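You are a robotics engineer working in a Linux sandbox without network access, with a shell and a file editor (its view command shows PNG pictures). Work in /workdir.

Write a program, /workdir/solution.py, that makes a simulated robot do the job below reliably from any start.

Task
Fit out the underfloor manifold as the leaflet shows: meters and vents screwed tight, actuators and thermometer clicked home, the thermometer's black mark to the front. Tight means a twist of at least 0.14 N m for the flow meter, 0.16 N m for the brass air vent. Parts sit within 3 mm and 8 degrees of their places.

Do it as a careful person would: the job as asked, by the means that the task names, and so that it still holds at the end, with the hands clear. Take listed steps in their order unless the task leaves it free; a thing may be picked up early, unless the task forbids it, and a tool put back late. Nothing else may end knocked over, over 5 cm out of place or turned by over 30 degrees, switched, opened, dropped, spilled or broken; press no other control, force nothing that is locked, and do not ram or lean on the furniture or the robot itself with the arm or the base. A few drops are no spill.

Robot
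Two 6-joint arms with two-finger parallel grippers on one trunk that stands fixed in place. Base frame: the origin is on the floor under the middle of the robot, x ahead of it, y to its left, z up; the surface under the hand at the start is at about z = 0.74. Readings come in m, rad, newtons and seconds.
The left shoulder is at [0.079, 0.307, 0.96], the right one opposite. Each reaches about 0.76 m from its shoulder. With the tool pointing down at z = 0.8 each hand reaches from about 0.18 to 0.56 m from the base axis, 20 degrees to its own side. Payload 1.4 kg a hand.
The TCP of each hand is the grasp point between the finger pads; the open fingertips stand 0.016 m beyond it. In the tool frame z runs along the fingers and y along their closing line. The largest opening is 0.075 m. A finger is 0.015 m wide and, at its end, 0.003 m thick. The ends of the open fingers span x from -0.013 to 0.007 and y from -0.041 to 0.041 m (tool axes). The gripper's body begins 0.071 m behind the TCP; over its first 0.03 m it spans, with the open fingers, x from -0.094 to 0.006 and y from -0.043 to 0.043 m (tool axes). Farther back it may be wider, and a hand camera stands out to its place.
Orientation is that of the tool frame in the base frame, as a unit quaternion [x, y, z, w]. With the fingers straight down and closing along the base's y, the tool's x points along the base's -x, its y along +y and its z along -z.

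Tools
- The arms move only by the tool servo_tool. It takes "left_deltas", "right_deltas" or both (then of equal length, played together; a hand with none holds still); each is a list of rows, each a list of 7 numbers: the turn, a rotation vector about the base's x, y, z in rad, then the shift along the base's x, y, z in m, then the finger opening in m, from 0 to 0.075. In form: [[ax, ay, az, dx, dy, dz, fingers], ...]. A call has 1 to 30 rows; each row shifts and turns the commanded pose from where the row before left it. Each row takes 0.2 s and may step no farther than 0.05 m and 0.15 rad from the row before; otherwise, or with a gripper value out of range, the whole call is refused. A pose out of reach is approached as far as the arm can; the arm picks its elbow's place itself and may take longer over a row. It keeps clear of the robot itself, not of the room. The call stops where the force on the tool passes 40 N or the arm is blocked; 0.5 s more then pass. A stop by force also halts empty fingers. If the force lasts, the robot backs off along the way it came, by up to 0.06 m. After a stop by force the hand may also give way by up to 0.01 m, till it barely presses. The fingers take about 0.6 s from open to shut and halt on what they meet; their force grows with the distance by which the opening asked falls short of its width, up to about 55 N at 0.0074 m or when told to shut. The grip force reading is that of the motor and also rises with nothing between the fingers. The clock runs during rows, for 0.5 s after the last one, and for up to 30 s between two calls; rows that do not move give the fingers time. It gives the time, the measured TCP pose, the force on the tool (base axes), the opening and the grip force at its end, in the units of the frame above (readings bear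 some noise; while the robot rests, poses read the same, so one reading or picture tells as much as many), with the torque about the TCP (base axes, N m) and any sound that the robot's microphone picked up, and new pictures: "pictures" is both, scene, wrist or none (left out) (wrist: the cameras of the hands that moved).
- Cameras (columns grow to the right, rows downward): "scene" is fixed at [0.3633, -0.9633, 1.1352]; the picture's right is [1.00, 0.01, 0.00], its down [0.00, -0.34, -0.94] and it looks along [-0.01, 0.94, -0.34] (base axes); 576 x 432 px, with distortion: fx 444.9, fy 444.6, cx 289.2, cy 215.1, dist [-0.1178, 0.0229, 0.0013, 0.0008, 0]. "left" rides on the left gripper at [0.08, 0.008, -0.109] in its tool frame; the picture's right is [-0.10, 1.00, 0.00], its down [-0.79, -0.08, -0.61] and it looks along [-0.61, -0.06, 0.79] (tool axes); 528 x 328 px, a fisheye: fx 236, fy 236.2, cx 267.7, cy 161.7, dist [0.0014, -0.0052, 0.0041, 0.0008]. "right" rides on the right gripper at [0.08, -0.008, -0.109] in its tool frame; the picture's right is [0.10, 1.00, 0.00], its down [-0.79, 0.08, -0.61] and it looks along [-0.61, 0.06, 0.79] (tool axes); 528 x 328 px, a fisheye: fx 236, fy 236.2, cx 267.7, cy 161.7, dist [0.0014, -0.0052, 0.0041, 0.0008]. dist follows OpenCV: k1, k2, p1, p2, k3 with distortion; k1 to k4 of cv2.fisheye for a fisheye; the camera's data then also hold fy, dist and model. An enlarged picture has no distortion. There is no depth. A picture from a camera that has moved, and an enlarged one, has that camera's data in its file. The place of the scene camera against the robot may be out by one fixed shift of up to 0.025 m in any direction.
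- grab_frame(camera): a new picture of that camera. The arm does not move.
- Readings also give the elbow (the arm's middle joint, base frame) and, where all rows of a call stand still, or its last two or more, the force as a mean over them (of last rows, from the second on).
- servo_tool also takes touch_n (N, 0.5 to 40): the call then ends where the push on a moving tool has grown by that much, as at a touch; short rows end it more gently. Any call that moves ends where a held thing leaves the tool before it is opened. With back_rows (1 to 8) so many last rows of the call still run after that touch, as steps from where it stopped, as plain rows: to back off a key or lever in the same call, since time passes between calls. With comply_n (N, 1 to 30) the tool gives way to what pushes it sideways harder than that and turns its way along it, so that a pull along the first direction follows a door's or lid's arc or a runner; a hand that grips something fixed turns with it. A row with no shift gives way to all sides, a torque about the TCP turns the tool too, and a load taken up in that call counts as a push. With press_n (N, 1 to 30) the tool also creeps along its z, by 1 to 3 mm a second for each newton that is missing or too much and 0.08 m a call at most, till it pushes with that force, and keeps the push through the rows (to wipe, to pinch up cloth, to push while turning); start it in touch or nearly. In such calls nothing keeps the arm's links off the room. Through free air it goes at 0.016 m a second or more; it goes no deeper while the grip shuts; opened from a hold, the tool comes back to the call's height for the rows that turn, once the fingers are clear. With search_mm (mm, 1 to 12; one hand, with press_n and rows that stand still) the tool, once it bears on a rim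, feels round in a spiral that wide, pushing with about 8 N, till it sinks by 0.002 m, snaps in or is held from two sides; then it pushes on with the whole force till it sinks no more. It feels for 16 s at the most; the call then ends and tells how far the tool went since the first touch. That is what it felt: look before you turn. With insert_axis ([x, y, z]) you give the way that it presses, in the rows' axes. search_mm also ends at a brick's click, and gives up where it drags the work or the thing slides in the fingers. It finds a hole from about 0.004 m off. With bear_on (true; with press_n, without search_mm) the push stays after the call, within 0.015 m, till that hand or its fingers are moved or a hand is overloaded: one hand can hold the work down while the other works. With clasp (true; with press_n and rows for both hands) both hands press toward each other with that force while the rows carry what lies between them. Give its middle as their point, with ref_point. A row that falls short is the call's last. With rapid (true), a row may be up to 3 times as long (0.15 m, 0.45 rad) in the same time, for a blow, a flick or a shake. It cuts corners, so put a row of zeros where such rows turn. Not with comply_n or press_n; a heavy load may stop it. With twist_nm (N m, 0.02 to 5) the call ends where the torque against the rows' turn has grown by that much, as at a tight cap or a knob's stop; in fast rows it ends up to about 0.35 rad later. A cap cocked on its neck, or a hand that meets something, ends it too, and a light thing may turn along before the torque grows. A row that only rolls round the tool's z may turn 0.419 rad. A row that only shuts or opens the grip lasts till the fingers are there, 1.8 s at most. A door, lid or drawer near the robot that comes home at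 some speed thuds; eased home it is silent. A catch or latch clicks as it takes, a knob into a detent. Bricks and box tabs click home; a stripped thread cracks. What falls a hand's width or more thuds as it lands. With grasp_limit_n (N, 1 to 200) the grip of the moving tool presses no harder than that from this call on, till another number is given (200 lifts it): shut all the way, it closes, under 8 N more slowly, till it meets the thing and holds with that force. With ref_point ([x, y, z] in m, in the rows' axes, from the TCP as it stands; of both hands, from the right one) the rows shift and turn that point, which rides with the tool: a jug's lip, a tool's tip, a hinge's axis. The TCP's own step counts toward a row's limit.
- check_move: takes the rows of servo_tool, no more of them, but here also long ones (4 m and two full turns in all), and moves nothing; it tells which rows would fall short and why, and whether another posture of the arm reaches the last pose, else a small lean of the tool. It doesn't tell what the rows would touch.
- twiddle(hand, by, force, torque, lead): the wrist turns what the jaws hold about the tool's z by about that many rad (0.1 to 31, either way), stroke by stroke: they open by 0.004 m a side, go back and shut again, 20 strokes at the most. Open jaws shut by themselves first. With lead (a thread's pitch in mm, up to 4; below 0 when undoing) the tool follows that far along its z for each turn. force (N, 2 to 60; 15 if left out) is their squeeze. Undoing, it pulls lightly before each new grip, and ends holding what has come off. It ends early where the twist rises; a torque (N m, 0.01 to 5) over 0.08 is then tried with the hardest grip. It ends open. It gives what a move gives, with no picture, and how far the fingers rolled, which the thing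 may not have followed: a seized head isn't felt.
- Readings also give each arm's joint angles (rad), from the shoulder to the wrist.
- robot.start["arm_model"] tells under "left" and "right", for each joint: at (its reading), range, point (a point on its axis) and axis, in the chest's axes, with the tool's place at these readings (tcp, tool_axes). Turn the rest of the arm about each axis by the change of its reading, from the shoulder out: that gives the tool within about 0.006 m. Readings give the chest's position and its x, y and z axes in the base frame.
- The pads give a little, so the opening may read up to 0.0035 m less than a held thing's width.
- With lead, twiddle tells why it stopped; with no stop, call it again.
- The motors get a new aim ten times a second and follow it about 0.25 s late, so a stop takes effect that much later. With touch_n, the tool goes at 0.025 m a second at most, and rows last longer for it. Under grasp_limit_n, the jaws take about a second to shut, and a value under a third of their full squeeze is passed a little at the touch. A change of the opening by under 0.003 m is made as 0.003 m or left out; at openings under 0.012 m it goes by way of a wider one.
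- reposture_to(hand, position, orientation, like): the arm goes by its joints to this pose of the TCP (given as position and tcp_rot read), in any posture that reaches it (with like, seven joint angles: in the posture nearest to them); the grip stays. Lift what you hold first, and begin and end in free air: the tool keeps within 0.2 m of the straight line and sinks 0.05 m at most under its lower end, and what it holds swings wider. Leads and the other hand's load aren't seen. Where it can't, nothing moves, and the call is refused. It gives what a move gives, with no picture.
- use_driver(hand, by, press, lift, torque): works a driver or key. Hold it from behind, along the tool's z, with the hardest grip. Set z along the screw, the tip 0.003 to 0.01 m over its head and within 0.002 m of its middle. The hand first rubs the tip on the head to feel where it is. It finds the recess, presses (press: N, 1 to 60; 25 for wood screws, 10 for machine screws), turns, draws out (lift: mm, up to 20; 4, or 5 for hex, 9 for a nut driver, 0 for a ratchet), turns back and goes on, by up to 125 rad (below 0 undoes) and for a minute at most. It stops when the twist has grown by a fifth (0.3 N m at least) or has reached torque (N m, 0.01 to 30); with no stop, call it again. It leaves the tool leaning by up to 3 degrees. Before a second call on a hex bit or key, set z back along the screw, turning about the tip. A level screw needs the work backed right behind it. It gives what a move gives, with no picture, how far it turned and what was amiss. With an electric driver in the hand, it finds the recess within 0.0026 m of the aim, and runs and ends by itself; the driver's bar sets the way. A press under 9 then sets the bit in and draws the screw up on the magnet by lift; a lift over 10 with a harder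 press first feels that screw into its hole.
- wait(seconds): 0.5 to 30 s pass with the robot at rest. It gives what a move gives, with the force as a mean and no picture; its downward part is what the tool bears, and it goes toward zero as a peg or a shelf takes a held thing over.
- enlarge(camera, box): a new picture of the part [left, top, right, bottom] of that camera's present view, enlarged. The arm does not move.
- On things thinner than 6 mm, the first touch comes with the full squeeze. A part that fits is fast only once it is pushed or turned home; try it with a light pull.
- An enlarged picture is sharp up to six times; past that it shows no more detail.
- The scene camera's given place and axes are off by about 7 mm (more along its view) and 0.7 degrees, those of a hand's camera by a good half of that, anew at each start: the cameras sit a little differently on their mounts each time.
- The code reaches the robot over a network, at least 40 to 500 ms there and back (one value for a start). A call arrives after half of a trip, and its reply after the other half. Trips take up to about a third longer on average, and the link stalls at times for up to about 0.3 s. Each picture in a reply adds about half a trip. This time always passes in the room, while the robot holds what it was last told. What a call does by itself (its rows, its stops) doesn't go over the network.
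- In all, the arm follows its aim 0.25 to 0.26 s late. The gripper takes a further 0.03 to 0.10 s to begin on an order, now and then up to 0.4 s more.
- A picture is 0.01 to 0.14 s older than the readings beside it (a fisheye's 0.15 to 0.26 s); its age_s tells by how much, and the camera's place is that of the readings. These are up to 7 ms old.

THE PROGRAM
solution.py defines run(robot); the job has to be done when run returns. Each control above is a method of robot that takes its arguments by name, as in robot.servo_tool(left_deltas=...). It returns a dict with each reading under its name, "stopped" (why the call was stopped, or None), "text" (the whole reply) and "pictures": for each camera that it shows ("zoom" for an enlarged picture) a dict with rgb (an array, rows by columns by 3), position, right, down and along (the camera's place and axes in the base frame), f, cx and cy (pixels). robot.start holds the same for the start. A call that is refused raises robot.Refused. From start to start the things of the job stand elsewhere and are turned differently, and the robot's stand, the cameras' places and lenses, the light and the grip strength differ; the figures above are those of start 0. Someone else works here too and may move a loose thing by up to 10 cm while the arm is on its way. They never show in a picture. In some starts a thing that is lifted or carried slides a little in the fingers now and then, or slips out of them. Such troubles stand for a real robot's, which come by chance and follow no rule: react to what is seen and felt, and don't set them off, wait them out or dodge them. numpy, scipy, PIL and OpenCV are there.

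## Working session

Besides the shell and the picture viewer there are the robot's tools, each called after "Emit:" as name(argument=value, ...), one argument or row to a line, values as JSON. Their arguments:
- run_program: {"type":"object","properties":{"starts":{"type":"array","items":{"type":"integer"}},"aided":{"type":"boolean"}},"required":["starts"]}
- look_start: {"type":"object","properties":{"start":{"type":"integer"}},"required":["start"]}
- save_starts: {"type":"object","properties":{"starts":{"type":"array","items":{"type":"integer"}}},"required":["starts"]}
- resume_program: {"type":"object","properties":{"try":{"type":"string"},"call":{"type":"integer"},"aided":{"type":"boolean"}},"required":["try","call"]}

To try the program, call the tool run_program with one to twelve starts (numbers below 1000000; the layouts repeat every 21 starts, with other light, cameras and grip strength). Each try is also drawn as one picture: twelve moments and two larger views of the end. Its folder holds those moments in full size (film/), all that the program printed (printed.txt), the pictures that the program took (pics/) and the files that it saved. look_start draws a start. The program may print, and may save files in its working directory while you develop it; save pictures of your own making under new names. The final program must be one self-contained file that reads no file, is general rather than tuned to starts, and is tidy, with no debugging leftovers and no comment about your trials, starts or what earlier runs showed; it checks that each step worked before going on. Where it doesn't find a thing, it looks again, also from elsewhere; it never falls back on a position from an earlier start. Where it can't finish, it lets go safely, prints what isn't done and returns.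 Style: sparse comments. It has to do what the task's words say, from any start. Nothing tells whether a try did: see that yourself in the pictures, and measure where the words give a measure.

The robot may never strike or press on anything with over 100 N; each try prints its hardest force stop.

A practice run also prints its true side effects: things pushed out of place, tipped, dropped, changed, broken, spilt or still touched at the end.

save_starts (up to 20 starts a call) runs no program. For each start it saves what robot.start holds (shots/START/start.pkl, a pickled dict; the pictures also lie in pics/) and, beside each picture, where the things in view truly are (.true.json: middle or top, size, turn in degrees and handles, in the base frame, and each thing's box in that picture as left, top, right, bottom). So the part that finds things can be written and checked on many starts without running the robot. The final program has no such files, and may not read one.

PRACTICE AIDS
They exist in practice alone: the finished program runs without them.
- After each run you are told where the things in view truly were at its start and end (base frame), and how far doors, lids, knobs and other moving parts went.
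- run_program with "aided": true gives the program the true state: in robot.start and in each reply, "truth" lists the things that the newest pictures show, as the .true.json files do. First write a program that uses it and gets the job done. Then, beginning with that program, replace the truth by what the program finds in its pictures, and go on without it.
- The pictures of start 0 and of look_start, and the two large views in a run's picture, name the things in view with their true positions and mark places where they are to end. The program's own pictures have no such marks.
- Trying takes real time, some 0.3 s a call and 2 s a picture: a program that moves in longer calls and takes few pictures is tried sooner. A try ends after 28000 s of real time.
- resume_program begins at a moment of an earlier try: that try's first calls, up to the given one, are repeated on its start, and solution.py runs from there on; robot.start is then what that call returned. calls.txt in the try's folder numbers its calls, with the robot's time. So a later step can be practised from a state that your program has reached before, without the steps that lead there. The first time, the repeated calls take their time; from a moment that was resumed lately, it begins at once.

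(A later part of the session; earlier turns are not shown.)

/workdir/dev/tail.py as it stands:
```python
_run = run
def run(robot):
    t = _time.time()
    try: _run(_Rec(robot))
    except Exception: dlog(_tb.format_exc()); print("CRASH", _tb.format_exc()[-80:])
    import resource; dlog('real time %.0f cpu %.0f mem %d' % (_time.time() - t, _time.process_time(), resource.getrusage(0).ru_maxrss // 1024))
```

Emit:
run_program(
  starts=[1,3,5,10,14,15],
  aided=true,
)

```text
start 1: the program crashed; ended at 4 s after 1 calls; force stops 0; side effects: none; picture: runs/017_start1/film.png
truly, at the start (base frame, m): underfloor manifold middle [0.541, 0.026, 0.8], turned -92.0 degrees; red locking collar middle [0.349, 0.094, 0.749], turned -87.0 degrees; red locking collar middle [0.384, 0.001, 0.749], turned -7.0 degrees; red locking collar middle [0.327, -0.051, 0.749], turned -128.0 degrees; red locking collar middle [0.355, 0.15, 0.749], turned 30.0 degrees; grey adapter ring middle [0.47, -0.397, 0.747], turned 145.0 degrees; grey adapter ring middle [0.403, -0.138, 0.747], turned 179.0 degrees; grey adapter ring middle [0.607, -0.403, 0.747], turned -89.0 degrees; grey adapter ring middle [0.413, -0.236, 0.747], turned 73.0 degrees; flow meter middle [0.401, 0.444, 0.787], turned -74.0 degrees; flow meter middle [0.459, 0.461, 0.787], turned -74.0 degrees; flow meter middle [0.417, 0.391, 0.787], turned -74.0 degrees; flow meter middle [0.474, 0.408, 0.787], turned -74.0 degrees; brass air vent middle [0.438, 0.337, 0.784], turned -74.0 degrees; brass air vent middle [0.505, 0.356, 0.784], turned -74.0 degrees; dial thermometer middle [0.545, 0.45, 0.761], turned -74.0 degrees
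truly, at the end (base frame, m): underfloor manifold middle [0.541, 0.026, 0.8], turned -92.0 degrees; red locking collar middle [0.349, 0.094, 0.749], turned -87.0 degrees; red locking collar middle [0.384, 0.001, 0.749], turned -7.0 degrees; red locking collar middle [0.327, -0.051, 0.749], turned -128.0 degrees; red locking collar middle [0.355, 0.15, 0.749], turned 30.0 degrees; grey adapter ring middle [0.47, -0.397, 0.747], turned 145.0 degrees; grey adapter ring middle [0.403, -0.138, 0.747], turned 179.0 degrees; grey adapter ring middle [0.607, -0.403, 0.747], turned -89.0 degrees; grey adapter ring middle [0.413, -0.236, 0.747], turned 73.0 degrees; flow meter middle [0.401, 0.444, 0.787], turned -74.0 degrees; flow meter middle [0.459, 0.461, 0.787], turned -74.0 degrees; flow meter middle [0.417, 0.391, 0.787], turned -74.0 degrees; flow meter middle [0.474, 0.408, 0.787], turned -74.0 degrees; brass air vent middle [0.438, 0.337, 0.784], turned -74.0 degrees; brass air vent middle [0.505, 0.356, 0.784], turned -74.0 degrees; dial thermometer middle [0.545, 0.45, 0.761], turned -74.0 degrees
 if all(F.persist(step) for step in (F.look_round,F.draw_near,F.gather)):
           ~~~~~~~~~^^^^^^
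  File "solution.py", line 2103, in persist
    step(*arguments)
    ~~~~^^^^^^^^^^^^
  File "solution.py", line 2204, in g
    r = f(*a, **k)
  File "solution.py", line 1842, in look_round
    self.find_manifold(arm)
    ~~~~~~~~~~~~~~~~~~^^^^^
  File "solution.py", line 1344, in find_manifold
    for picture in self.views(arm, centre + grid(span(0.12, 0.03), span(0.21, 0.03), [0]), 8):
                   ~~~~~~~~~~^^^^^^^^^^^^^^^^^^^^^^^^^^^^^^^^^^^^^^^^^^^^^^^^^^^^^^^^^^^^^^^^
  File "solution.py", line 1331, in views
    self.travel(arm, poses[best])
    ~~~~~~~~~~~^^^^^^^^^^^^^^^^^^
  File "solution.py", line 1253, in travel
    self.park(self.arms[arm is self.arms[0]])
    ~~~~~~~~~^^^^^^^^^^^^^^^^^^^^^^^^^^^^^^^^
  File "solution.py", line 1259, in park
    self.cross(arm, arm.berth)
    ~~~~~~~~~~^^^^^^^^^^^^^^^^
  File "solution.py", line 1271, in cross
    if not arm.follow(min(ways, key=lambda way: way[0])[1], rest=2):
           ~~~~~~~~~~^^^^^^^^^^^^^^^^^^^^^^^^^^^^^^^^^^^^^^^^^^^^^^
  File "solution.py", line 1132, in follow
    return self.send(rows + [np.zeros(6)] * rest, **options)
           ~~~~~~~~~^^^^^^^^^^^^^^^^^^^^^^^^^^^^^^^^^^^^^^^^
  File "solution.py", line 2265, in _send2
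    return _send(arm,rows,**k)
  File "solution.py", line 2207, in g
    if t: dlog(t)
          ~~~~^^^
  File "solution.py", line 2135, in dlog
    with open(DBG.get('log', 'dev.txt'), 'a') as f: print('[%d]' % DBG['calls'], *a, file=f)
                                                    ~~~~~^^^^^^^^^^^^^^^^^^^^^^^^^^^^^^^^^^^
TypeError: <lambda>() got an unexpected keyword argument 'file'

During handling of the above exception, another exception occurred:

Traceback (most recent call last):
  File "solution.py", line 2280, in run
    except Exception: dlog(_tb.format_exc()); print("CRASH", _tb.format_exc()[-80:])
                      ~~~~^^^^^^^^^^^^^^^^^^
  File "solution.py", line 2135, in dlog
    with open(DBG.get('log', 'dev.txt'), 'a') as f: print('[%d]' % DBG['calls'], *a, file=f)
                                                    ~~~~~^^^^^^^^^^^^^^^^^^^^^^^^^^^^^^^^^^^
TypeError: <lambda>() got an unexpected keyword argument 'file'

start 3: the program crashed; ended at 4 s after 1 calls; force stops 0; side effects: none; picture: runs/017_start3/film.png
truly, at the start (base frame, m): underfloor manifold middle [0.494, 0.077, 0.8], turned -94.0 degrees; red locking collar middle [0.262, 0.199, 0.749], turned 17.0 degrees; red locking collar middle [0.289, -0.091, 0.749], turned -67.0 degrees; red locking collar middle [0.316, 0.072, 0.749], turned -144.0 degrees; red locking collar middle [0.336, 0.21, 0.749], turned 166.0 degrees; grey adapter ring middle [0.312, -0.39, 0.747], turned 171.0 degrees; grey adapter ring middle [0.327, -0.032, 0.747], turned -102.0 degrees; grey adapter ring middle [0.464, -0.312, 0.747], turned -46.0 degrees; grey adapter ring middle [0.568, -0.387, 0.747], turned -91.0 degrees; flow meter middle [0.27, 0.465, 0.787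], turned -55.0 degrees; flow meter middle [0.32, 0.5, 0.787], turned -55.0 degrees; flow meter middle [0.302, 0.42, 0.787], turned -55.0 degrees; flow meter middle [0.351, 0.455, 0.787], turned -55.0 degrees; brass air vent middle [0.339, 0.376, 0.784], turned -55.0 degrees; brass air vent middle [0.397, 0.416, 0.784], turned -55.0 degrees; dial thermometer middle [0.405, 0.517, 0.761], turned -55.0 degrees
truly, at the end (base frame, m): underfloor manifold middle [0.494, 0.077, 0.8], turned -94.0 degrees; red locking collar middle [0.262, 0.199, 0.749], turned 17.0 degrees; red locking collar middle [0.289, -0.091, 0.749], turned -67.0 degrees; red locking collar middle [0.316, 0.072, 0.749], turned -144.0 degrees; red locking collar middle [0.336, 0.21, 0.749], turned 166.0 degrees; grey adapter ring middle [0.312, -0.39, 0.747], turned 171.0 degrees; grey adapter ring middle [0.327, -0.032, 0.747], turned -102.0 degrees; grey adapter ring middle [0.464, -0.312, 0.747], turned -46.0 degrees; grey adapter ring middle [0.568, -0.387, 0.747], turned -91.0 degrees; flow meter middle [0.27, 0.465, 0.787], turned -55.0 degrees; flow meter middle [0.32, 0.5, 0.787], turned -55.0 degrees; flow meter middle [0.302, 0.42, 0.787], turned -55.0 degrees; flow meter middle [0.351, 0.455, 0.787], turned -55.0 degrees; brass air vent middle [0.339, 0.376, 0.784], turned -55.0 degrees; brass air vent middle [0.397, 0.416, 0.784], turned -55.0 degrees; dial thermometer middle [0.405, 0.517, 0.761], turned -55.0 degrees
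 if all(F.persist(step) for step in (F.look_round,F.draw_near,F.gather)):
           ~~~~~~~~~^^^^^^
  File "solution.py", line 2103, in persist
    step(*arguments)
    ~~~~^^^^^^^^^^^^
  File "solution.py", line 2204, in g
    r = f(*a, **k)
  File "solution.py", line 1842, in look_round
    self.find_manifold(arm)
    ~~~~~~~~~~~~~~~~~~^^^^^
  File "solution.py", line 1344, in find_manifold
    for picture in self.views(arm, centre + grid(span(0.12, 0.03), span(0.21, 0.03), [0]), 8):
                   ~~~~~~~~~~^^^^^^^^^^^^^^^^^^^^^^^^^^^^^^^^^^^^^^^^^^^^^^^^^^^^^^^^^^^^^^^^
  File "solution.py", line 1331, in views
    self.travel(arm, poses[best])
    ~~~~~~~~~~~^^^^^^^^^^^^^^^^^^
  File "solution.py", line 1253, in travel
    self.park(self.arms[arm is self.arms[0]])
    ~~~~~~~~~^^^^^^^^^^^^^^^^^^^^^^^^^^^^^^^^
  File "solution.py", line 1259, in park
    self.cross(arm, arm.berth)
    ~~~~~~~~~~^^^^^^^^^^^^^^^^
  File "solution.py", line 1271, in cross
    if not arm.follow(min(ways, key=lambda way: way[0])[1], rest=2):
           ~~~~~~~~~~^^^^^^^^^^^^^^^^^^^^^^^^^^^^^^^^^^^^^^^^^^^^^^
  File "solution.py", line 1132, in follow
    return self.send(rows + [np.zeros(6)] * rest, **options)
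           ~~~~~~~~~^^^^^^^^^^^^^^^^^^^^^^^^^^^^^^^^^^^^^^^^
  File "solution.py", line 2265, in _send2
    return _send(arm,rows,**k)
  File "solution.py", line 2207, in g
    if t: dlog(t)
          ~~~~^^^
  File "solution.py", line 2135, in dlog
    with open(DBG.get('log', 'dev.txt'), 'a') as f: print('[%d]' % DBG['calls'], *a, file=f)
                                                    ~~~~~^^^^^^^^^^^^^^^^^^^^^^^^^^^^^^^^^^^
TypeError: <lambda>() got an unexpected keyword argument 'file'

During handling of the above exception, another exception occurred:

Traceback (most recent call last):
  File "solution.py", line 2280, in run
    except Exception: dlog(_tb.format_exc()); print("CRASH", _tb.format_exc()[-80:])
                      ~~~~^^^^^^^^^^^^^^^^^^
  File "solution.py", line 2135, in dlog
    with open(DBG.get('log', 'dev.txt'), 'a') as f: print('[%d]' % DBG['calls'], *a, file=f)
                                                    ~~~~~^^^^^^^^^^^^^^^^^^^^^^^^^^^^^^^^^^^
TypeError: <lambda>() got an unexpected keyword argument 'file'

start 5: the program crashed; ended at 4 s after 1 calls; force stops 0; side effects: none; picture: runs/017_start5/film.png
truly, at the start (base frame, m): underfloor manifold middle [0.505, -0.01, 0.8], turned -88.0 degrees; red locking collar middle [0.355, 0.065, 0.749], turned 34.0 degrees; red locking collar middle [0.299, 0.112, 0.749], turned 147.0 degrees; red locking collar middle [0.321, -0.065, 0.749], turned -49.0 degrees; grey adapter ring middle [0.692, -0.282, 0.747], turned 2.0 degrees; grey adapter ring middle [0.52, -0.423, 0.747], turned 93.0 degrees; grey adapter ring middle [0.384, -0.384, 0.747], turned 79.0 degrees; grey adapter ring middle [0.367, -0.321, 0.747], turned 53.0 degrees; flow meter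 middle [0.447, 0.368, 0.787], turned -79.0 degrees; flow meter middle [0.506, 0.379, 0.787], turned -79.0 degrees; flow meter middle [0.458, 0.314, 0.787], turned -79.0 degrees; flow meter middle [0.516, 0.326, 0.787], turned -79.0 degrees; brass air vent middle [0.474, 0.258, 0.784], turned -79.0 degrees; brass air vent middle [0.542, 0.272, 0.784], turned -79.0 degrees; dial thermometer middle [0.591, 0.361, 0.761], turned -79.0 degrees; white actuator middle [0.516, -0.301, 0.759], turned -102.0 degrees
truly, at the end (base frame, m): underfloor manifold middle [0.505, -0.01, 0.8], turned -88.0 degrees; red locking collar middle [0.355, 0.065, 0.749], turned 34.0 degrees; red locking collar middle [0.299, 0.112, 0.749], turned 147.0 degrees; red locking collar middle [0.321, -0.065, 0.749], turned -49.0 degrees; grey adapter ring middle [0.692, -0.282, 0.747], turned 2.0 degrees; grey adapter ring middle [0.52, -0.423, 0.747], turned 93.0 degrees; grey adapter ring middle [0.384, -0.384, 0.747], turned 79.0 degrees; grey adapter ring middle [0.367, -0.321, 0.747], turned 53.0 degrees; flow meter middle [0.447, 0.368, 0.787], turned -79.0 degrees; flow meter middle [0.506, 0.379, 0.787], turned -79.0 degrees; flow meter middle [0.458, 0.314, 0.787], turned -79.0 degrees; flow meter middle [0.516, 0.326, 0.787], turned -79.0 degrees; brass air vent middle [0.474, 0.258, 0.784], turned -79.0 degrees; brass air vent middle [0.542, 0.272, 0.784], turned -79.0 degrees; dial thermometer middle [0.591, 0.361, 0.761], turned -79.0 degrees; white actuator middle [0.516, -0.301, 0.759], turned -102.0 degrees
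 if all(F.persist(step) for step in (F.look_round,F.draw_near,F.gather)):
           ~~~~~~~~~^^^^^^
  File "solution.py", line 2103, in persist
    step(*arguments)
    ~~~~^^^^^^^^^^^^
  File "solution.py", line 2204, in g
    r = f(*a, **k)
  File "solution.py", line 1842, in look_round
    self.find_manifold(arm)
    ~~~~~~~~~~~~~~~~~~^^^^^
  File "solution.py", line 1344, in find_manifold
    for picture in self.views(arm, centre + grid(span(0.12, 0.03), span(0.21, 0.03), [0]), 8):
                   ~~~~~~~~~~^^^^^^^^^^^^^^^^^^^^^^^^^^^^^^^^^^^^^^^^^^^^^^^^^^^^^^^^^^^^^^^^
  File "solution.py", line 1331, in views
    self.travel(arm, poses[best])
    ~~~~~~~~~~~^^^^^^^^^^^^^^^^^^
  File "solution.py", line 1253, in travel
    self.park(self.arms[arm is self.arms[0]])
    ~~~~~~~~~^^^^^^^^^^^^^^^^^^^^^^^^^^^^^^^^
  File "solution.py", line 1259, in park
    self.cross(arm, arm.berth)
    ~~~~~~~~~~^^^^^^^^^^^^^^^^
  File "solution.py", line 1271, in cross
    if not arm.follow(min(ways, key=lambda way: way[0])[1], rest=2):
           ~~~~~~~~~~^^^^^^^^^^^^^^^^^^^^^^^^^^^^^^^^^^^^^^^^^^^^^^
  File "solution.py", line 1132, in follow
    return self.send(rows + [np.zeros(6)] * rest, **options)
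           ~~~~~~~~~^^^^^^^^^^^^^^^^^^^^^^^^^^^^^^^^^^^^^^^^
  File "solution.py", line 2265, in _send2
    return _send(arm,rows,**k)
  File "solution.py", line 2207, in g
    if t: dlog(t)
          ~~~~^^^
  File "solution.py", line 2135, in dlog
    with open(DBG.get('log', 'dev.txt'), 'a') as f: print('[%d]' % DBG['calls'], *a, file=f)
                                                    ~~~~~^^^^^^^^^^^^^^^^^^^^^^^^^^^^^^^^^^^
TypeError: <lambda>() got an unexpected keyword argument 'file'

During handling of the above exception, another exception occurred:

Traceback (most recent call last):
  File "solution.py", line 2280, in run
    except Exception: dlog(_tb.format_exc()); print("CRASH", _tb.format_exc()[-80:])
                      ~~~~^^^^^^^^^^^^^^^^^^
  File "solution.py", line 2135, in dlog
    with open(DBG.get('log', 'dev.txt'), 'a') as f: print('[%d]' % DBG['calls'], *a, file=f)
                                                    ~~~~~^^^^^^^^^^^^^^^^^^^^^^^^^^^^^^^^^^^
TypeError: <lambda>() got an unexpected keyword argument 'file'

start 10: the program crashed; ended at 3 s after 1 calls; force stops 0; side effects: none; picture: runs/017_start10/film.png
truly, at the start (base frame, m): underfloor manifold middle [0.484, -0.044, 0.8], turned -77.0 degrees; red locking collar middle [0.303, 0.16, 0.749], turned -121.0 degrees; red locking collar middle [0.298, 0.009, 0.749], turned 110.0 degrees; red locking collar middle [0.306, -0.246, 0.749], turned 115.0 degrees; red locking collar middle [0.358, -0.536, 0.749], turned 41.0 degrees; grey adapter ring middle [0.476, -0.434, 0.747], turned 51.0 degrees; grey adapter ring middle [0.54, -0.564, 0.747], turned 7.0 degrees; grey adapter ring middle [0.377, -0.407, 0.747], turned 152.0 degrees; grey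 adapter ring middle [0.305, -0.155, 0.747], turned -98.0 degrees; flow meter middle [0.403, 0.375, 0.787], turned -85.0 degrees; flow meter middle [0.462, 0.381, 0.787], turned -85.0 degrees; flow meter middle [0.408, 0.321, 0.787], turned -85.0 degrees; flow meter middle [0.467, 0.326, 0.787], turned -85.0 degrees; brass air vent middle [0.418, 0.263, 0.784], turned -85.0 degrees; brass air vent middle [0.488, 0.27, 0.784], turned -85.0 degrees; dial thermometer middle [0.545, 0.354, 0.761], turned -85.0 degrees
truly, at the end (base frame, m): underfloor manifold middle [0.484, -0.044, 0.8], turned -77.0 degrees; red locking collar middle [0.303, 0.16, 0.749], turned -121.0 degrees; red locking collar middle [0.298, 0.009, 0.749], turned 110.0 degrees; red locking collar middle [0.306, -0.246, 0.749], turned 115.0 degrees; red locking collar middle [0.358, -0.536, 0.749], turned 41.0 degrees; grey adapter ring middle [0.476, -0.434, 0.747], turned 51.0 degrees; grey adapter ring middle [0.54, -0.564, 0.747], turned 7.0 degrees; grey adapter ring middle [0.377, -0.407, 0.747], turned 152.0 degrees; grey adapter ring middle [0.305, -0.155, 0.747], turned -98.0 degrees; flow meter middle [0.403, 0.375, 0.787], turned -85.0 degrees; flow meter middle [0.462, 0.381, 0.787], turned -85.0 degrees; flow meter middle [0.408, 0.321, 0.787], turned -85.0 degrees; flow meter middle [0.467, 0.326, 0.787], turned -85.0 degrees; brass air vent middle [0.418, 0.263, 0.784], turned -85.0 degrees; brass air vent middle [0.488, 0.27, 0.784], turned -85.0 degrees; dial thermometer middle [0.545, 0.354, 0.761], turned -85.0 degrees
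 if all(F.persist(step) for step in (F.look_round,F.draw_near,F.gather)):
           ~~~~~~~~~^^^^^^
  File "solution.py", line 2103, in persist
    step(*arguments)
    ~~~~^^^^^^^^^^^^
  File "solution.py", line 2204, in g
    r = f(*a, **k)
  File "solution.py", line 1842, in look_round
    self.find_manifold(arm)
    ~~~~~~~~~~~~~~~~~~^^^^^
  File "solution.py", line 1344, in find_manifold
    for picture in self.views(arm, centre + grid(span(0.12, 0.03), span(0.21, 0.03), [0]), 8):
                   ~~~~~~~~~~^^^^^^^^^^^^^^^^^^^^^^^^^^^^^^^^^^^^^^^^^^^^^^^^^^^^^^^^^^^^^^^^
  File "solution.py", line 1331, in views
    self.travel(arm, poses[best])
    ~~~~~~~~~~~^^^^^^^^^^^^^^^^^^
  File "solution.py", line 1253, in travel
    self.park(self.arms[arm is self.arms[0]])
    ~~~~~~~~~^^^^^^^^^^^^^^^^^^^^^^^^^^^^^^^^
  File "solution.py", line 1259, in park
    self.cross(arm, arm.berth)
    ~~~~~~~~~~^^^^^^^^^^^^^^^^
  File "solution.py", line 1271, in cross
    if not arm.follow(min(ways, key=lambda way: way[0])[1], rest=2):
           ~~~~~~~~~~^^^^^^^^^^^^^^^^^^^^^^^^^^^^^^^^^^^^^^^^^^^^^^
  File "solution.py", line 1132, in follow
    return self.send(rows + [np.zeros(6)] * rest, **options)
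           ~~~~~~~~~^^^^^^^^^^^^^^^^^^^^^^^^^^^^^^^^^^^^^^^^
  File "solution.py", line 2265, in _send2
    return _send(arm,rows,**k)
  File "solution.py", line 2207, in g
    if t: dlog(t)
          ~~~~^^^
  File "solution.py", line 2135, in dlog
    with open(DBG.get('log', 'dev.txt'), 'a') as f: print('[%d]' % DBG['calls'], *a, file=f)
                                                    ~~~~~^^^^^^^^^^^^^^^^^^^^^^^^^^^^^^^^^^^
TypeError: <lambda>() got an unexpected keyword argument 'file'

During handling of the above exception, another exception occurred:

Traceback (most recent call last):
  File "solution.py", line 2280, in run
    except Exception: dlog(_tb.format_exc()); print("CRASH", _tb.format_exc()[-80:])
                      ~~~~^^^^^^^^^^^^^^^^^^
  File "solution.py", line 2135, in dlog
    with open(DBG.get('log', 'dev.txt'), 'a') as f: print('[%d]' % DBG['calls'], *a, file=f)
                                                    ~~~~~^^^^^^^^^^^^^^^^^^^^^^^^^^^^^^^^^^^
TypeError: <lambda>() got an unexpected keyword argument 'file'

start 14: the program crashed; ended at 3 s after 1 calls; force stops 0; side effects: none; picture: runs/017_start14/film.png
truly, at the start (base frame, m): underfloor manifold middle [0.532, 0.117, 0.8], turned -89.0 degrees; red locking collar middle [0.336, 0.155, 0.749], turned 111.0 degrees; red locking collar middle [0.332, -0.032, 0.749], turned 75.0 degrees; red locking collar middle [0.392, 0.082, 0.749], turned -43.0 degrees; red locking collar middle [0.402, -0.042, 0.749], turned 178.0 degrees; grey adapter ring middle [0.736, -0.251, 0.747], turned -40.0 degrees; grey adapter ring middle [0.69, -0.175, 0.747], turned 42.0 degrees; grey adapter ring middle [0.391, -0.233, 0.747], turned -67.0 degrees; grey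 adapter ring middle [0.474, -0.369, 0.747], turned -156.0 degrees; flow meter middle [0.345, 0.486, 0.787], turned -85.0 degrees; flow meter middle [0.405, 0.491, 0.787], turned -85.0 degrees; flow meter middle [0.35, 0.431, 0.787], turned -85.0 degrees; flow meter middle [0.409, 0.436, 0.787], turned -85.0 degrees; brass air vent middle [0.359, 0.374, 0.784], turned -85.0 degrees; brass air vent middle [0.429, 0.379, 0.784], turned -85.0 degrees; dial thermometer middle [0.487, 0.462, 0.761], turned -85.0 degrees
truly, at the end (base frame, m): underfloor manifold middle [0.532, 0.117, 0.8], turned -89.0 degrees; red locking collar middle [0.336, 0.155, 0.749], turned 111.0 degrees; red locking collar middle [0.332, -0.032, 0.749], turned 75.0 degrees; red locking collar middle [0.392, 0.082, 0.749], turned -43.0 degrees; red locking collar middle [0.402, -0.042, 0.749], turned 178.0 degrees; grey adapter ring middle [0.736, -0.251, 0.747], turned -40.0 degrees; grey adapter ring middle [0.69, -0.175, 0.747], turned 42.0 degrees; grey adapter ring middle [0.391, -0.233, 0.747], turned -67.0 degrees; grey adapter ring middle [0.474, -0.369, 0.747], turned -156.0 degrees; flow meter middle [0.345, 0.486, 0.787], turned -85.0 degrees; flow meter middle [0.405, 0.491, 0.787], turned -85.0 degrees; flow meter middle [0.35, 0.431, 0.787], turned -85.0 degrees; flow meter middle [0.409, 0.436, 0.787], turned -85.0 degrees; brass air vent middle [0.359, 0.374, 0.784], turned -85.0 degrees; brass air vent middle [0.429, 0.379, 0.784], turned -85.0 degrees; dial thermometer middle [0.487, 0.462, 0.761], turned -85.0 degrees
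 if all(F.persist(step) for step in (F.look_round,F.draw_near,F.gather)):
           ~~~~~~~~~^^^^^^
  File "solution.py", line 2103, in persist
    step(*arguments)
    ~~~~^^^^^^^^^^^^
  File "solution.py", line 2204, in g
    r = f(*a, **k)
  File "solution.py", line 1842, in look_round
    self.find_manifold(arm)
    ~~~~~~~~~~~~~~~~~~^^^^^
  File "solution.py", line 1344, in find_manifold
    for picture in self.views(arm, centre + grid(span(0.12, 0.03), span(0.21, 0.03), [0]), 8):
                   ~~~~~~~~~~^^^^^^^^^^^^^^^^^^^^^^^^^^^^^^^^^^^^^^^^^^^^^^^^^^^^^^^^^^^^^^^^
  File "solution.py", line 1331, in views
    self.travel(arm, poses[best])
    ~~~~~~~~~~~^^^^^^^^^^^^^^^^^^
  File "solution.py", line 1253, in travel
    self.park(self.arms[arm is self.arms[0]])
    ~~~~~~~~~^^^^^^^^^^^^^^^^^^^^^^^^^^^^^^^^
  File "solution.py", line 1259, in park
    self.cross(arm, arm.berth)
    ~~~~~~~~~~^^^^^^^^^^^^^^^^
  File "solution.py", line 1271, in cross
    if not arm.follow(min(ways, key=lambda way: way[0])[1], rest=2):
           ~~~~~~~~~~^^^^^^^^^^^^^^^^^^^^^^^^^^^^^^^^^^^^^^^^^^^^^^
  File "solution.py", line 1132, in follow
    return self.send(rows + [np.zeros(6)] * rest, **options)
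           ~~~~~~~~~^^^^^^^^^^^^^^^^^^^^^^^^^^^^^^^^^^^^^^^^
  File "solution.py", line 2265, in _send2
    return _send(arm,rows,**k)
  File "solution.py", line 2207, in g
    if t: dlog(t)
          ~~~~^^^
  File "solution.py", line 2135, in dlog
    with open(DBG.get('log', 'dev.txt'), 'a') as f: print('[%d]' % DBG['calls'], *a, file=f)
                                                    ~~~~~^^^^^^^^^^^^^^^^^^^^^^^^^^^^^^^^^^^
TypeError: <lambda>() got an unexpected keyword argument 'file'

During handling of the above exception, another exception occurred:

Traceback (most recent call last):
  File "solution.py", line 2280, in run
    except Exception: dlog(_tb.format_exc()); print("CRASH", _tb.format_exc()[-80:])
                      ~~~~^^^^^^^^^^^^^^^^^^
  File "solution.py", line 2135, in dlog
    with open(DBG.get('log', 'dev.txt'), 'a') as f: print('[%d]' % DBG['calls'], *a, file=f)
                                                    ~~~~~^^^^^^^^^^^^^^^^^^^^^^^^^^^^^^^^^^^
TypeError: <lambda>() got an unexpected keyword argument 'file'

start 15: the program crashed; ended at 3 s after 1 calls; force stops 0; side effects: none; picture: runs/017_start15/film.png
truly, at the start (base frame, m): underfloor manifold middle [0.515, 0.02, 0.8], turned -89.0 degrees; red locking collar middle [0.324, 0.137, 0.749], turned -119.0 degrees; red locking collar middle [0.318, -0.13, 0.749], turned 162.0 degrees; red locking collar middle [0.287, 0.016, 0.749], turned 170.0 degrees; red locking collar middle [0.354, -0.302, 0.749], turned 7.0 degrees; grey adapter ring middle [0.378, -0.452, 0.747], turned -88.0 degrees; grey adapter ring middle [0.355, -0.199, 0.747], turned -47.0 degrees; grey adapter ring middle [0.558, -0.457, 0.747], turned 149.0 degrees; grey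 adapter ring middle [0.304, -0.38, 0.747], turned 105.0 degrees; flow meter middle [0.372, 0.41, 0.787], turned -83.0 degrees; flow meter middle [0.432, 0.417, 0.787], turned -83.0 degrees; flow meter middle [0.379, 0.355, 0.787], turned -83.0 degrees; flow meter middle [0.439, 0.363, 0.787], turned -83.0 degrees; brass air vent middle [0.392, 0.298, 0.784], turned -83.0 degrees; brass air vent middle [0.461, 0.307, 0.784], turned -83.0 degrees; dial thermometer middle [0.516, 0.393, 0.761], turned -83.0 degrees
truly, at the end (base frame, m): underfloor manifold middle [0.515, 0.02, 0.8], turned -89.0 degrees; red locking collar middle [0.324, 0.137, 0.749], turned -119.0 degrees; red locking collar middle [0.318, -0.13, 0.749], turned 162.0 degrees; red locking collar middle [0.287, 0.016, 0.749], turned 170.0 degrees; red locking collar middle [0.354, -0.302, 0.749], turned 7.0 degrees; grey adapter ring middle [0.378, -0.452, 0.747], turned -88.0 degrees; grey adapter ring middle [0.355, -0.199, 0.747], turned -47.0 degrees; grey adapter ring middle [0.558, -0.457, 0.747], turned 149.0 degrees; grey adapter ring middle [0.304, -0.38, 0.747], turned 105.0 degrees; flow meter middle [0.372, 0.41, 0.787], turned -83.0 degrees; flow meter middle [0.432, 0.417, 0.787], turned -83.0 degrees; flow meter middle [0.379, 0.355, 0.787], turned -83.0 degrees; flow meter middle [0.439, 0.363, 0.787], turned -83.0 degrees; brass air vent middle [0.392, 0.298, 0.784], turned -83.0 degrees; brass air vent middle [0.461, 0.307, 0.784], turned -83.0 degrees; dial thermometer middle [0.516, 0.393, 0.761], turned -83.0 degrees
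 if all(F.persist(step) for step in (F.look_round,F.draw_near,F.gather)):
           ~~~~~~~~~^^^^^^
  File "solution.py", line 2103, in persist
    step(*arguments)
    ~~~~^^^^^^^^^^^^
  File "solution.py", line 2204, in g
    r = f(*a, **k)
  File "solution.py", line 1842, in look_round
    self.find_manifold(arm)
    ~~~~~~~~~~~~~~~~~~^^^^^
  File "solution.py", line 1344, in find_manifold
    for picture in self.views(arm, centre + grid(span(0.12, 0.03), span(0.21, 0.03), [0]), 8):
                   ~~~~~~~~~~^^^^^^^^^^^^^^^^^^^^^^^^^^^^^^^^^^^^^^^^^^^^^^^^^^^^^^^^^^^^^^^^
  File "solution.py", line 1331, in views
    self.travel(arm, poses[best])
    ~~~~~~~~~~~^^^^^^^^^^^^^^^^^^
  File "solution.py", line 1253, in travel
    self.park(self.arms[arm is self.arms[0]])
    ~~~~~~~~~^^^^^^^^^^^^^^^^^^^^^^^^^^^^^^^^
  File "solution.py", line 1259, in park
    self.cross(arm, arm.berth)
    ~~~~~~~~~~^^^^^^^^^^^^^^^^
  File "solution.py", line 1271, in cross
    if not arm.follow(min(ways, key=lambda way: way[0])[1], rest=2):
           ~~~~~~~~~~^^^^^^^^^^^^^^^^^^^^^^^^^^^^^^^^^^^^^^^^^^^^^^
  File "solution.py", line 1132, in follow
    return self.send(rows + [np.zeros(6)] * rest, **options)
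           ~~~~~~~~~^^^^^^^^^^^^^^^^^^^^^^^^^^^^^^^^^^^^^^^^
  File "solution.py", line 2265, in _send2
    return _send(arm,rows,**k)
  File "solution.py", line 2207, in g
    if t: dlog(t)
          ~~~~^^^
  File "solution.py", line 2135, in dlog
    with open(DBG.get('log', 'dev.txt'), 'a') as f: print('[%d]' % DBG['calls'], *a, file=f)
                                                    ~~~~~^^^^^^^^^^^^^^^^^^^^^^^^^^^^^^^^^^^
TypeError: <lambda>() got an unexpected keyword argument 'file'

During handling of the above exception, another exception occurred:

Traceback (most recent call last):
  File "solution.py", line 2280, in run
    except Exception: dlog(_tb.format_exc()); print("CRASH", _tb.format_exc()[-80:])
                      ~~~~^^^^^^^^^^^^^^^^^^
  File "solution.py", line 2135, in dlog
    with open(DBG.get('log', 'dev.txt'), 'a') as f: print('[%d]' % DBG['calls'], *a, file=f)
                                                    ~~~~~^^^^^^^^^^^^^^^^^^^^^^^^^^^^^^^^^^^
TypeError: <lambda>() got an unexpected keyword argument 'file'
```

```bash
cd /workdir && ls && ls dev src runs | head -100 && cat dev/e7.py && cat dev/mk.sh && cat dev/trace.py
```

```text
__pycache__
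dev
pics
runs
shots
solution.py
src
src_v0
start0
dev:
D.pkl
F.pkl
base0.py
batch.py
bun.py
cal_dump.py
dd.sh
dry.py
dry2.py
ds.py
e1.py
e2.py
e3.py
e4.py
e5.py
e6.py
e7.py
ekf.py
fits.sh
gs.py
hooks.py
kin0.py
lag.py
ld.py
mk.sh
mont.py
off.py
r.sh
replay.py
st.py
sub.py
t.py
t2.py
t3.py
tail.py
tq.py
trace.py
trk.py
v.sh
x0.py

runs:
002_start4
003_start4
004_start0
005_start0
006_start17
006_start8
007_start18
008_start18
008_start6
009_start0
009_start1
009_start10
009_start13
009_start15
009_start17
009_start18
009_start4
009_start6
009_start7
009_start8
009_start9
010_start11
010_start12
010_start16
010_start2
010_start3
010_start5
011_start0
011_start12
011_start18
011_start4
012_start11
012_start12
012_start18
012_start4
013_start11
013_start18
013_start4
014_start21
014_start22
014_start23
014_start24
014_start26
014_start27
014_start28
014_start30
015_start21
015_start23
015_start28
015_start30
016_start20
016_start25
016_start29
016_start31
016_start32
016_start33
016_start49
_rng=np.random.default_rng(START);_dropped=[];_due=[False];DROP=dict(p=1.0)
_take=Handler.take
def _take2(s,arm,part,*a):
    _take(s,arm,part,*a);seat=next((x for x in s.seats if not x.done),None)
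    _due[0]=DROP.get('seat') is not None and DROP['seat'] not in _dropped
Handler.take=_take2
_send=Arm.send
def _send2(arm,rows,**k):
    if _due[0] and arm.held and len(rows)>6:
        _due[0]=False;_dropped.append(DROP['seat']);n=int(_rng.integers(1,min(26,int(.8*len(rows)))));name=arm.held.shape.name
        R=[[*map(float,r),0. if i<n else min(.075,arm.gap+.01)] for i,r in enumerate(rows[:n+2])]
        arm.read(arm.call('servo_tool',**{arm.name+'_deltas':R}));arm.aim=arm.reading
        dlog('* DROP',name,'row',n,'of',len(rows),'at',mm(arm.held.middle,0));arm.call('wait',seconds=2)
        r=arm.call('grab_frame',camera='scene');P=arm.held.middle*(1,1,0)+Z*.78
        dlog('* TRUTH',[mm(t['centre'],0) for t in r.get('truth',[]) if name.split()[-1] in t['name'] and t['centre'][2]<.825]);scene(arm.robot,P,.15)
        return _send(arm,[np.zeros(6)]*4)
    return _send(arm,rows,**k)
Arm.send=_send2
print=lambda *a:None
def _work(F):
    if all(F.persist(step) for step in (F.look_round,F.draw_near,F.gather)):
        for i,seat in enumerate(F.seats):
            if seat.shape is COLLAR and not F.seats[i-6].done or seat.shape is ACTUATOR and not F.seats[i-4].done: continue
            DROP['seat']=seat
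            if not F.persist(F.fit_out,seat): dlog('* FAILED',i,seat.shape.name);DROP['seat']=None;F.persist(F.unload)
    __import__('builtins').print('failed',[i for i,s in enumerate(F.seats) if not s.done])
Fitter.work=_work
#!/bin/bash
cd /workdir; cat src/*.py dev/hooks.py "$@" dev/tail.py > solution.py; python -m py_compile solution.py && wc -l solution.py
def _st(arm):
    d = twist_between(arm.aim, arm.reading)
    return 'lag %s %s F %s T %s gap %.1f/%.0fN' % (mm(d[3:]), dg(d[:3]), arm.force.tolist(), arm.torque.tolist(), arm.gap * 1e3, arm.reply[arm.name + '_finger_force'])
def _tl(arm, T):
    return '%s %s az %.0f lean %.0f room %.0f' % (arm.name[0], mm(T[:3, 3], 0), np.degrees(heading(np.cross(T[:3, 1], Z))), np.degrees(np.arctan2(-T[2, 0], -T[2, 2])), arm.room(T) * 1e3)
def _pt(p): return '%s%s@%s' % (p.shape.name.split()[-1], '' if p.upright else '(L%.0f az%.0f)' % (np.degrees(np.arccos(p.pose[2, 2])), np.degrees(heading(p.pose[:3, 2]))), mm(p.middle, 0))
def _wrap(cls, name, before=None, after=None):
    if not hasattr(cls, name): return
    f = getattr(cls, name)
    def g(*a, **k):
        if before: dlog(before(*a, **k))
        r = f(*a, **k)
        if after:
            t = after(r, *a, **k)
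            if t: dlog(t)
        return r
    setattr(cls, name, g)
_wrap(Arm, 'send', after=lambda r, arm, rows, **k: '      send %d %s' % (len(rows), _st(arm)))
_wrap(Arm, 'settle', after=lambda r, arm, *a, **k: '    settle %.1f' % (r * 1e3))
_wrap(Arm, 'feel', after=lambda r, arm, *a, **k: '  feel left %.1f %s' % (r * 1e3, _st(arm)))
_wrap(Arm, 'grasp', after=lambda r, arm, w, *a: '  grasp %.1f %s' % (w * 1e3, _st(arm)))
_wrap(Handler, 'take', before=lambda s, arm, p, T, w: '* take %s %s' % (_pt(p), _tl(arm, T)))
_wrap(Handler, 'see_grip', after=lambda r, s, arm, *a: '  grip %s %s tilt %s' % (r, mm(arm.grip[:3, 3]), dg(arm.grip[:2, 2])))
_wrap(Handler, 'put_down', before=lambda s, arm, T: '* put_down %s -> %s' % (_tl(arm, T), _pt(Body(arm.held.shape, T @ arm.grip))))
_wrap(Fitter, 'pull', before=lambda s, sh: '* pull %s from %s %s' % (mm(sh), mm(s.bench.manifold.pose[:2, 3]), dg(s.calibration.state[62])), after=lambda r, s, sh: '* pulled %s %s' % (mm(s.bench.manifold.pose[:2, 3]), dg(s.calibration.state[62])))
_wrap(Fitter, 'sight', after=lambda r, s, arm, seat: '  sight %s tilt %s' % (mm(s.offset(seat, arm.held)), dg(arm.held.pose[:2, 2])))
_wrap(Fitter, 'insert', before=lambda s, arm, seat, T: '* insert %s %s' % (seat.shape.name, _tl(arm, T)))
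_wrap(Planner, 'stroke', after=lambda r, s, p: '* stroke %d deg %s' % (8 * len(r[1]) - 8, _tl(r[0], r[1][0])))
_wrap(Fitter, 'fit_out', after=lambda r, s, seat: '* DONE %s %s t=%.0f cpu=%.0f' % (seat.shape.name, mm(seat.home[:2], 0), s.active.reply['time_s'], _time.process_time()))
_wrap(Fitter, 'press', before=lambda s, seat: '* press', after=lambda r, s, seat: '* pressed twist %s' % dg(s.twist(seat.part)))
_wrap(Handler, 'read_dial', after=lambda r, s, p, pic: '  dial %s' % dg(s.twist(p)))
_wrap(Fitter, 'look_round', after=lambda r, s: '* stock %s missing %s' % (' '.join(_pt(p) for p in s.bench.loose).replace('.0', '').replace(', ', ','), [m.name for m in s.missing()]))
_wrap(Fitter, 'centred', after=lambda r, *a: '* centred %s' % r)
_wrap(Fitter, 'tighten', after=lambda r, *a: '* tighten %s' % r)
_wrap(Planner, 'rake', after=lambda r, s, p: r[0] and '* rake %s %s %s lean %s roll %+d' % (_pt(p), r[0].name, mm(carry(r[1][[0, -1]], TIP), 0), dg(np.arccos(-r[1][[0, -1], 2, 2]), 0), np.sign(r[1][0, 2, 1])))
_ts = Worker.take_stock
def _ts2(s, *a):
    b = list(s.bench.parts); _ts(s, *a)
    rem = [p for p in b if p not in s.bench.parts]; add = [p for p in s.bench.parts if p not in b]
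    far = lambda A, B: [_pt(p) for p in A if all(norm(p.middle - o.middle) > .012 for o in B)]
    if far(rem, add) or far(add, rem): dlog('* stock' if far(rem, add) else '  stock', '-', *far(rem, add), '+', *far(add, rem))
Worker.take_stock = _ts2
_T0 = Trouble.__init__
Trouble.__init__ = lambda s, *a: (dlog('* TROUBLE', *a), _T0(s, *a))[1]
def scene(robot, P, half=.05):
    d = robot.start['pictures']['scene']; C = camera_pose(d); p = carry(inv(C), P); u = p[:2] / p[2]; u = u * (1 + d['dist'][0] * (u @ u)) * d['f'] + (d['cx'], d['cy']); s = half * d['f'] / norm(p)
    r = robot.enlarge(camera='scene', box=[int(x) for x in (max(0, u[0] - s * 4 / 3), max(0, u[1] - s), min(576, u[0] + s * 4 / 3), min(432, u[1] + s))])
    _N[0] += 1; cv2.imwrite('%s/%04d.jpg' % (DBG['dir'], _N[0]), r['pictures']['zoom']['rgb'][..., ::-1]); dlog('   scene#%d' % _N[0])
def truth(robot, arm, name, near):
    r = robot.grab_frame(camera=arm.name if arm else 'scene')
    L = [t for t in r.get('truth', []) if name in t['name']]; M = [t for t in r.get('truth', []) if 'manifold' in t['name']]
    if L and M:
        t = min(L, key=lambda t: norm(t['centre'] - near))
        dlog('* TRUTH', t['name'], mm(carry(inv(pose((*M[0]['centre'][:2], TABLE), about(Z, M[0]['yaw'] * DEG))), t['centre'])), {k: v for k, v in t.items() if k not in ('box', 'size', 'name', 'centre')}, M[0]['centre'], M[0]['yaw'])
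    else: dlog('* TRUTH none', len(L), len(M))
START = int(_os.getcwd().split('start')[-1].split('_')[0]) if 'start' in _os.getcwd() else -1
```

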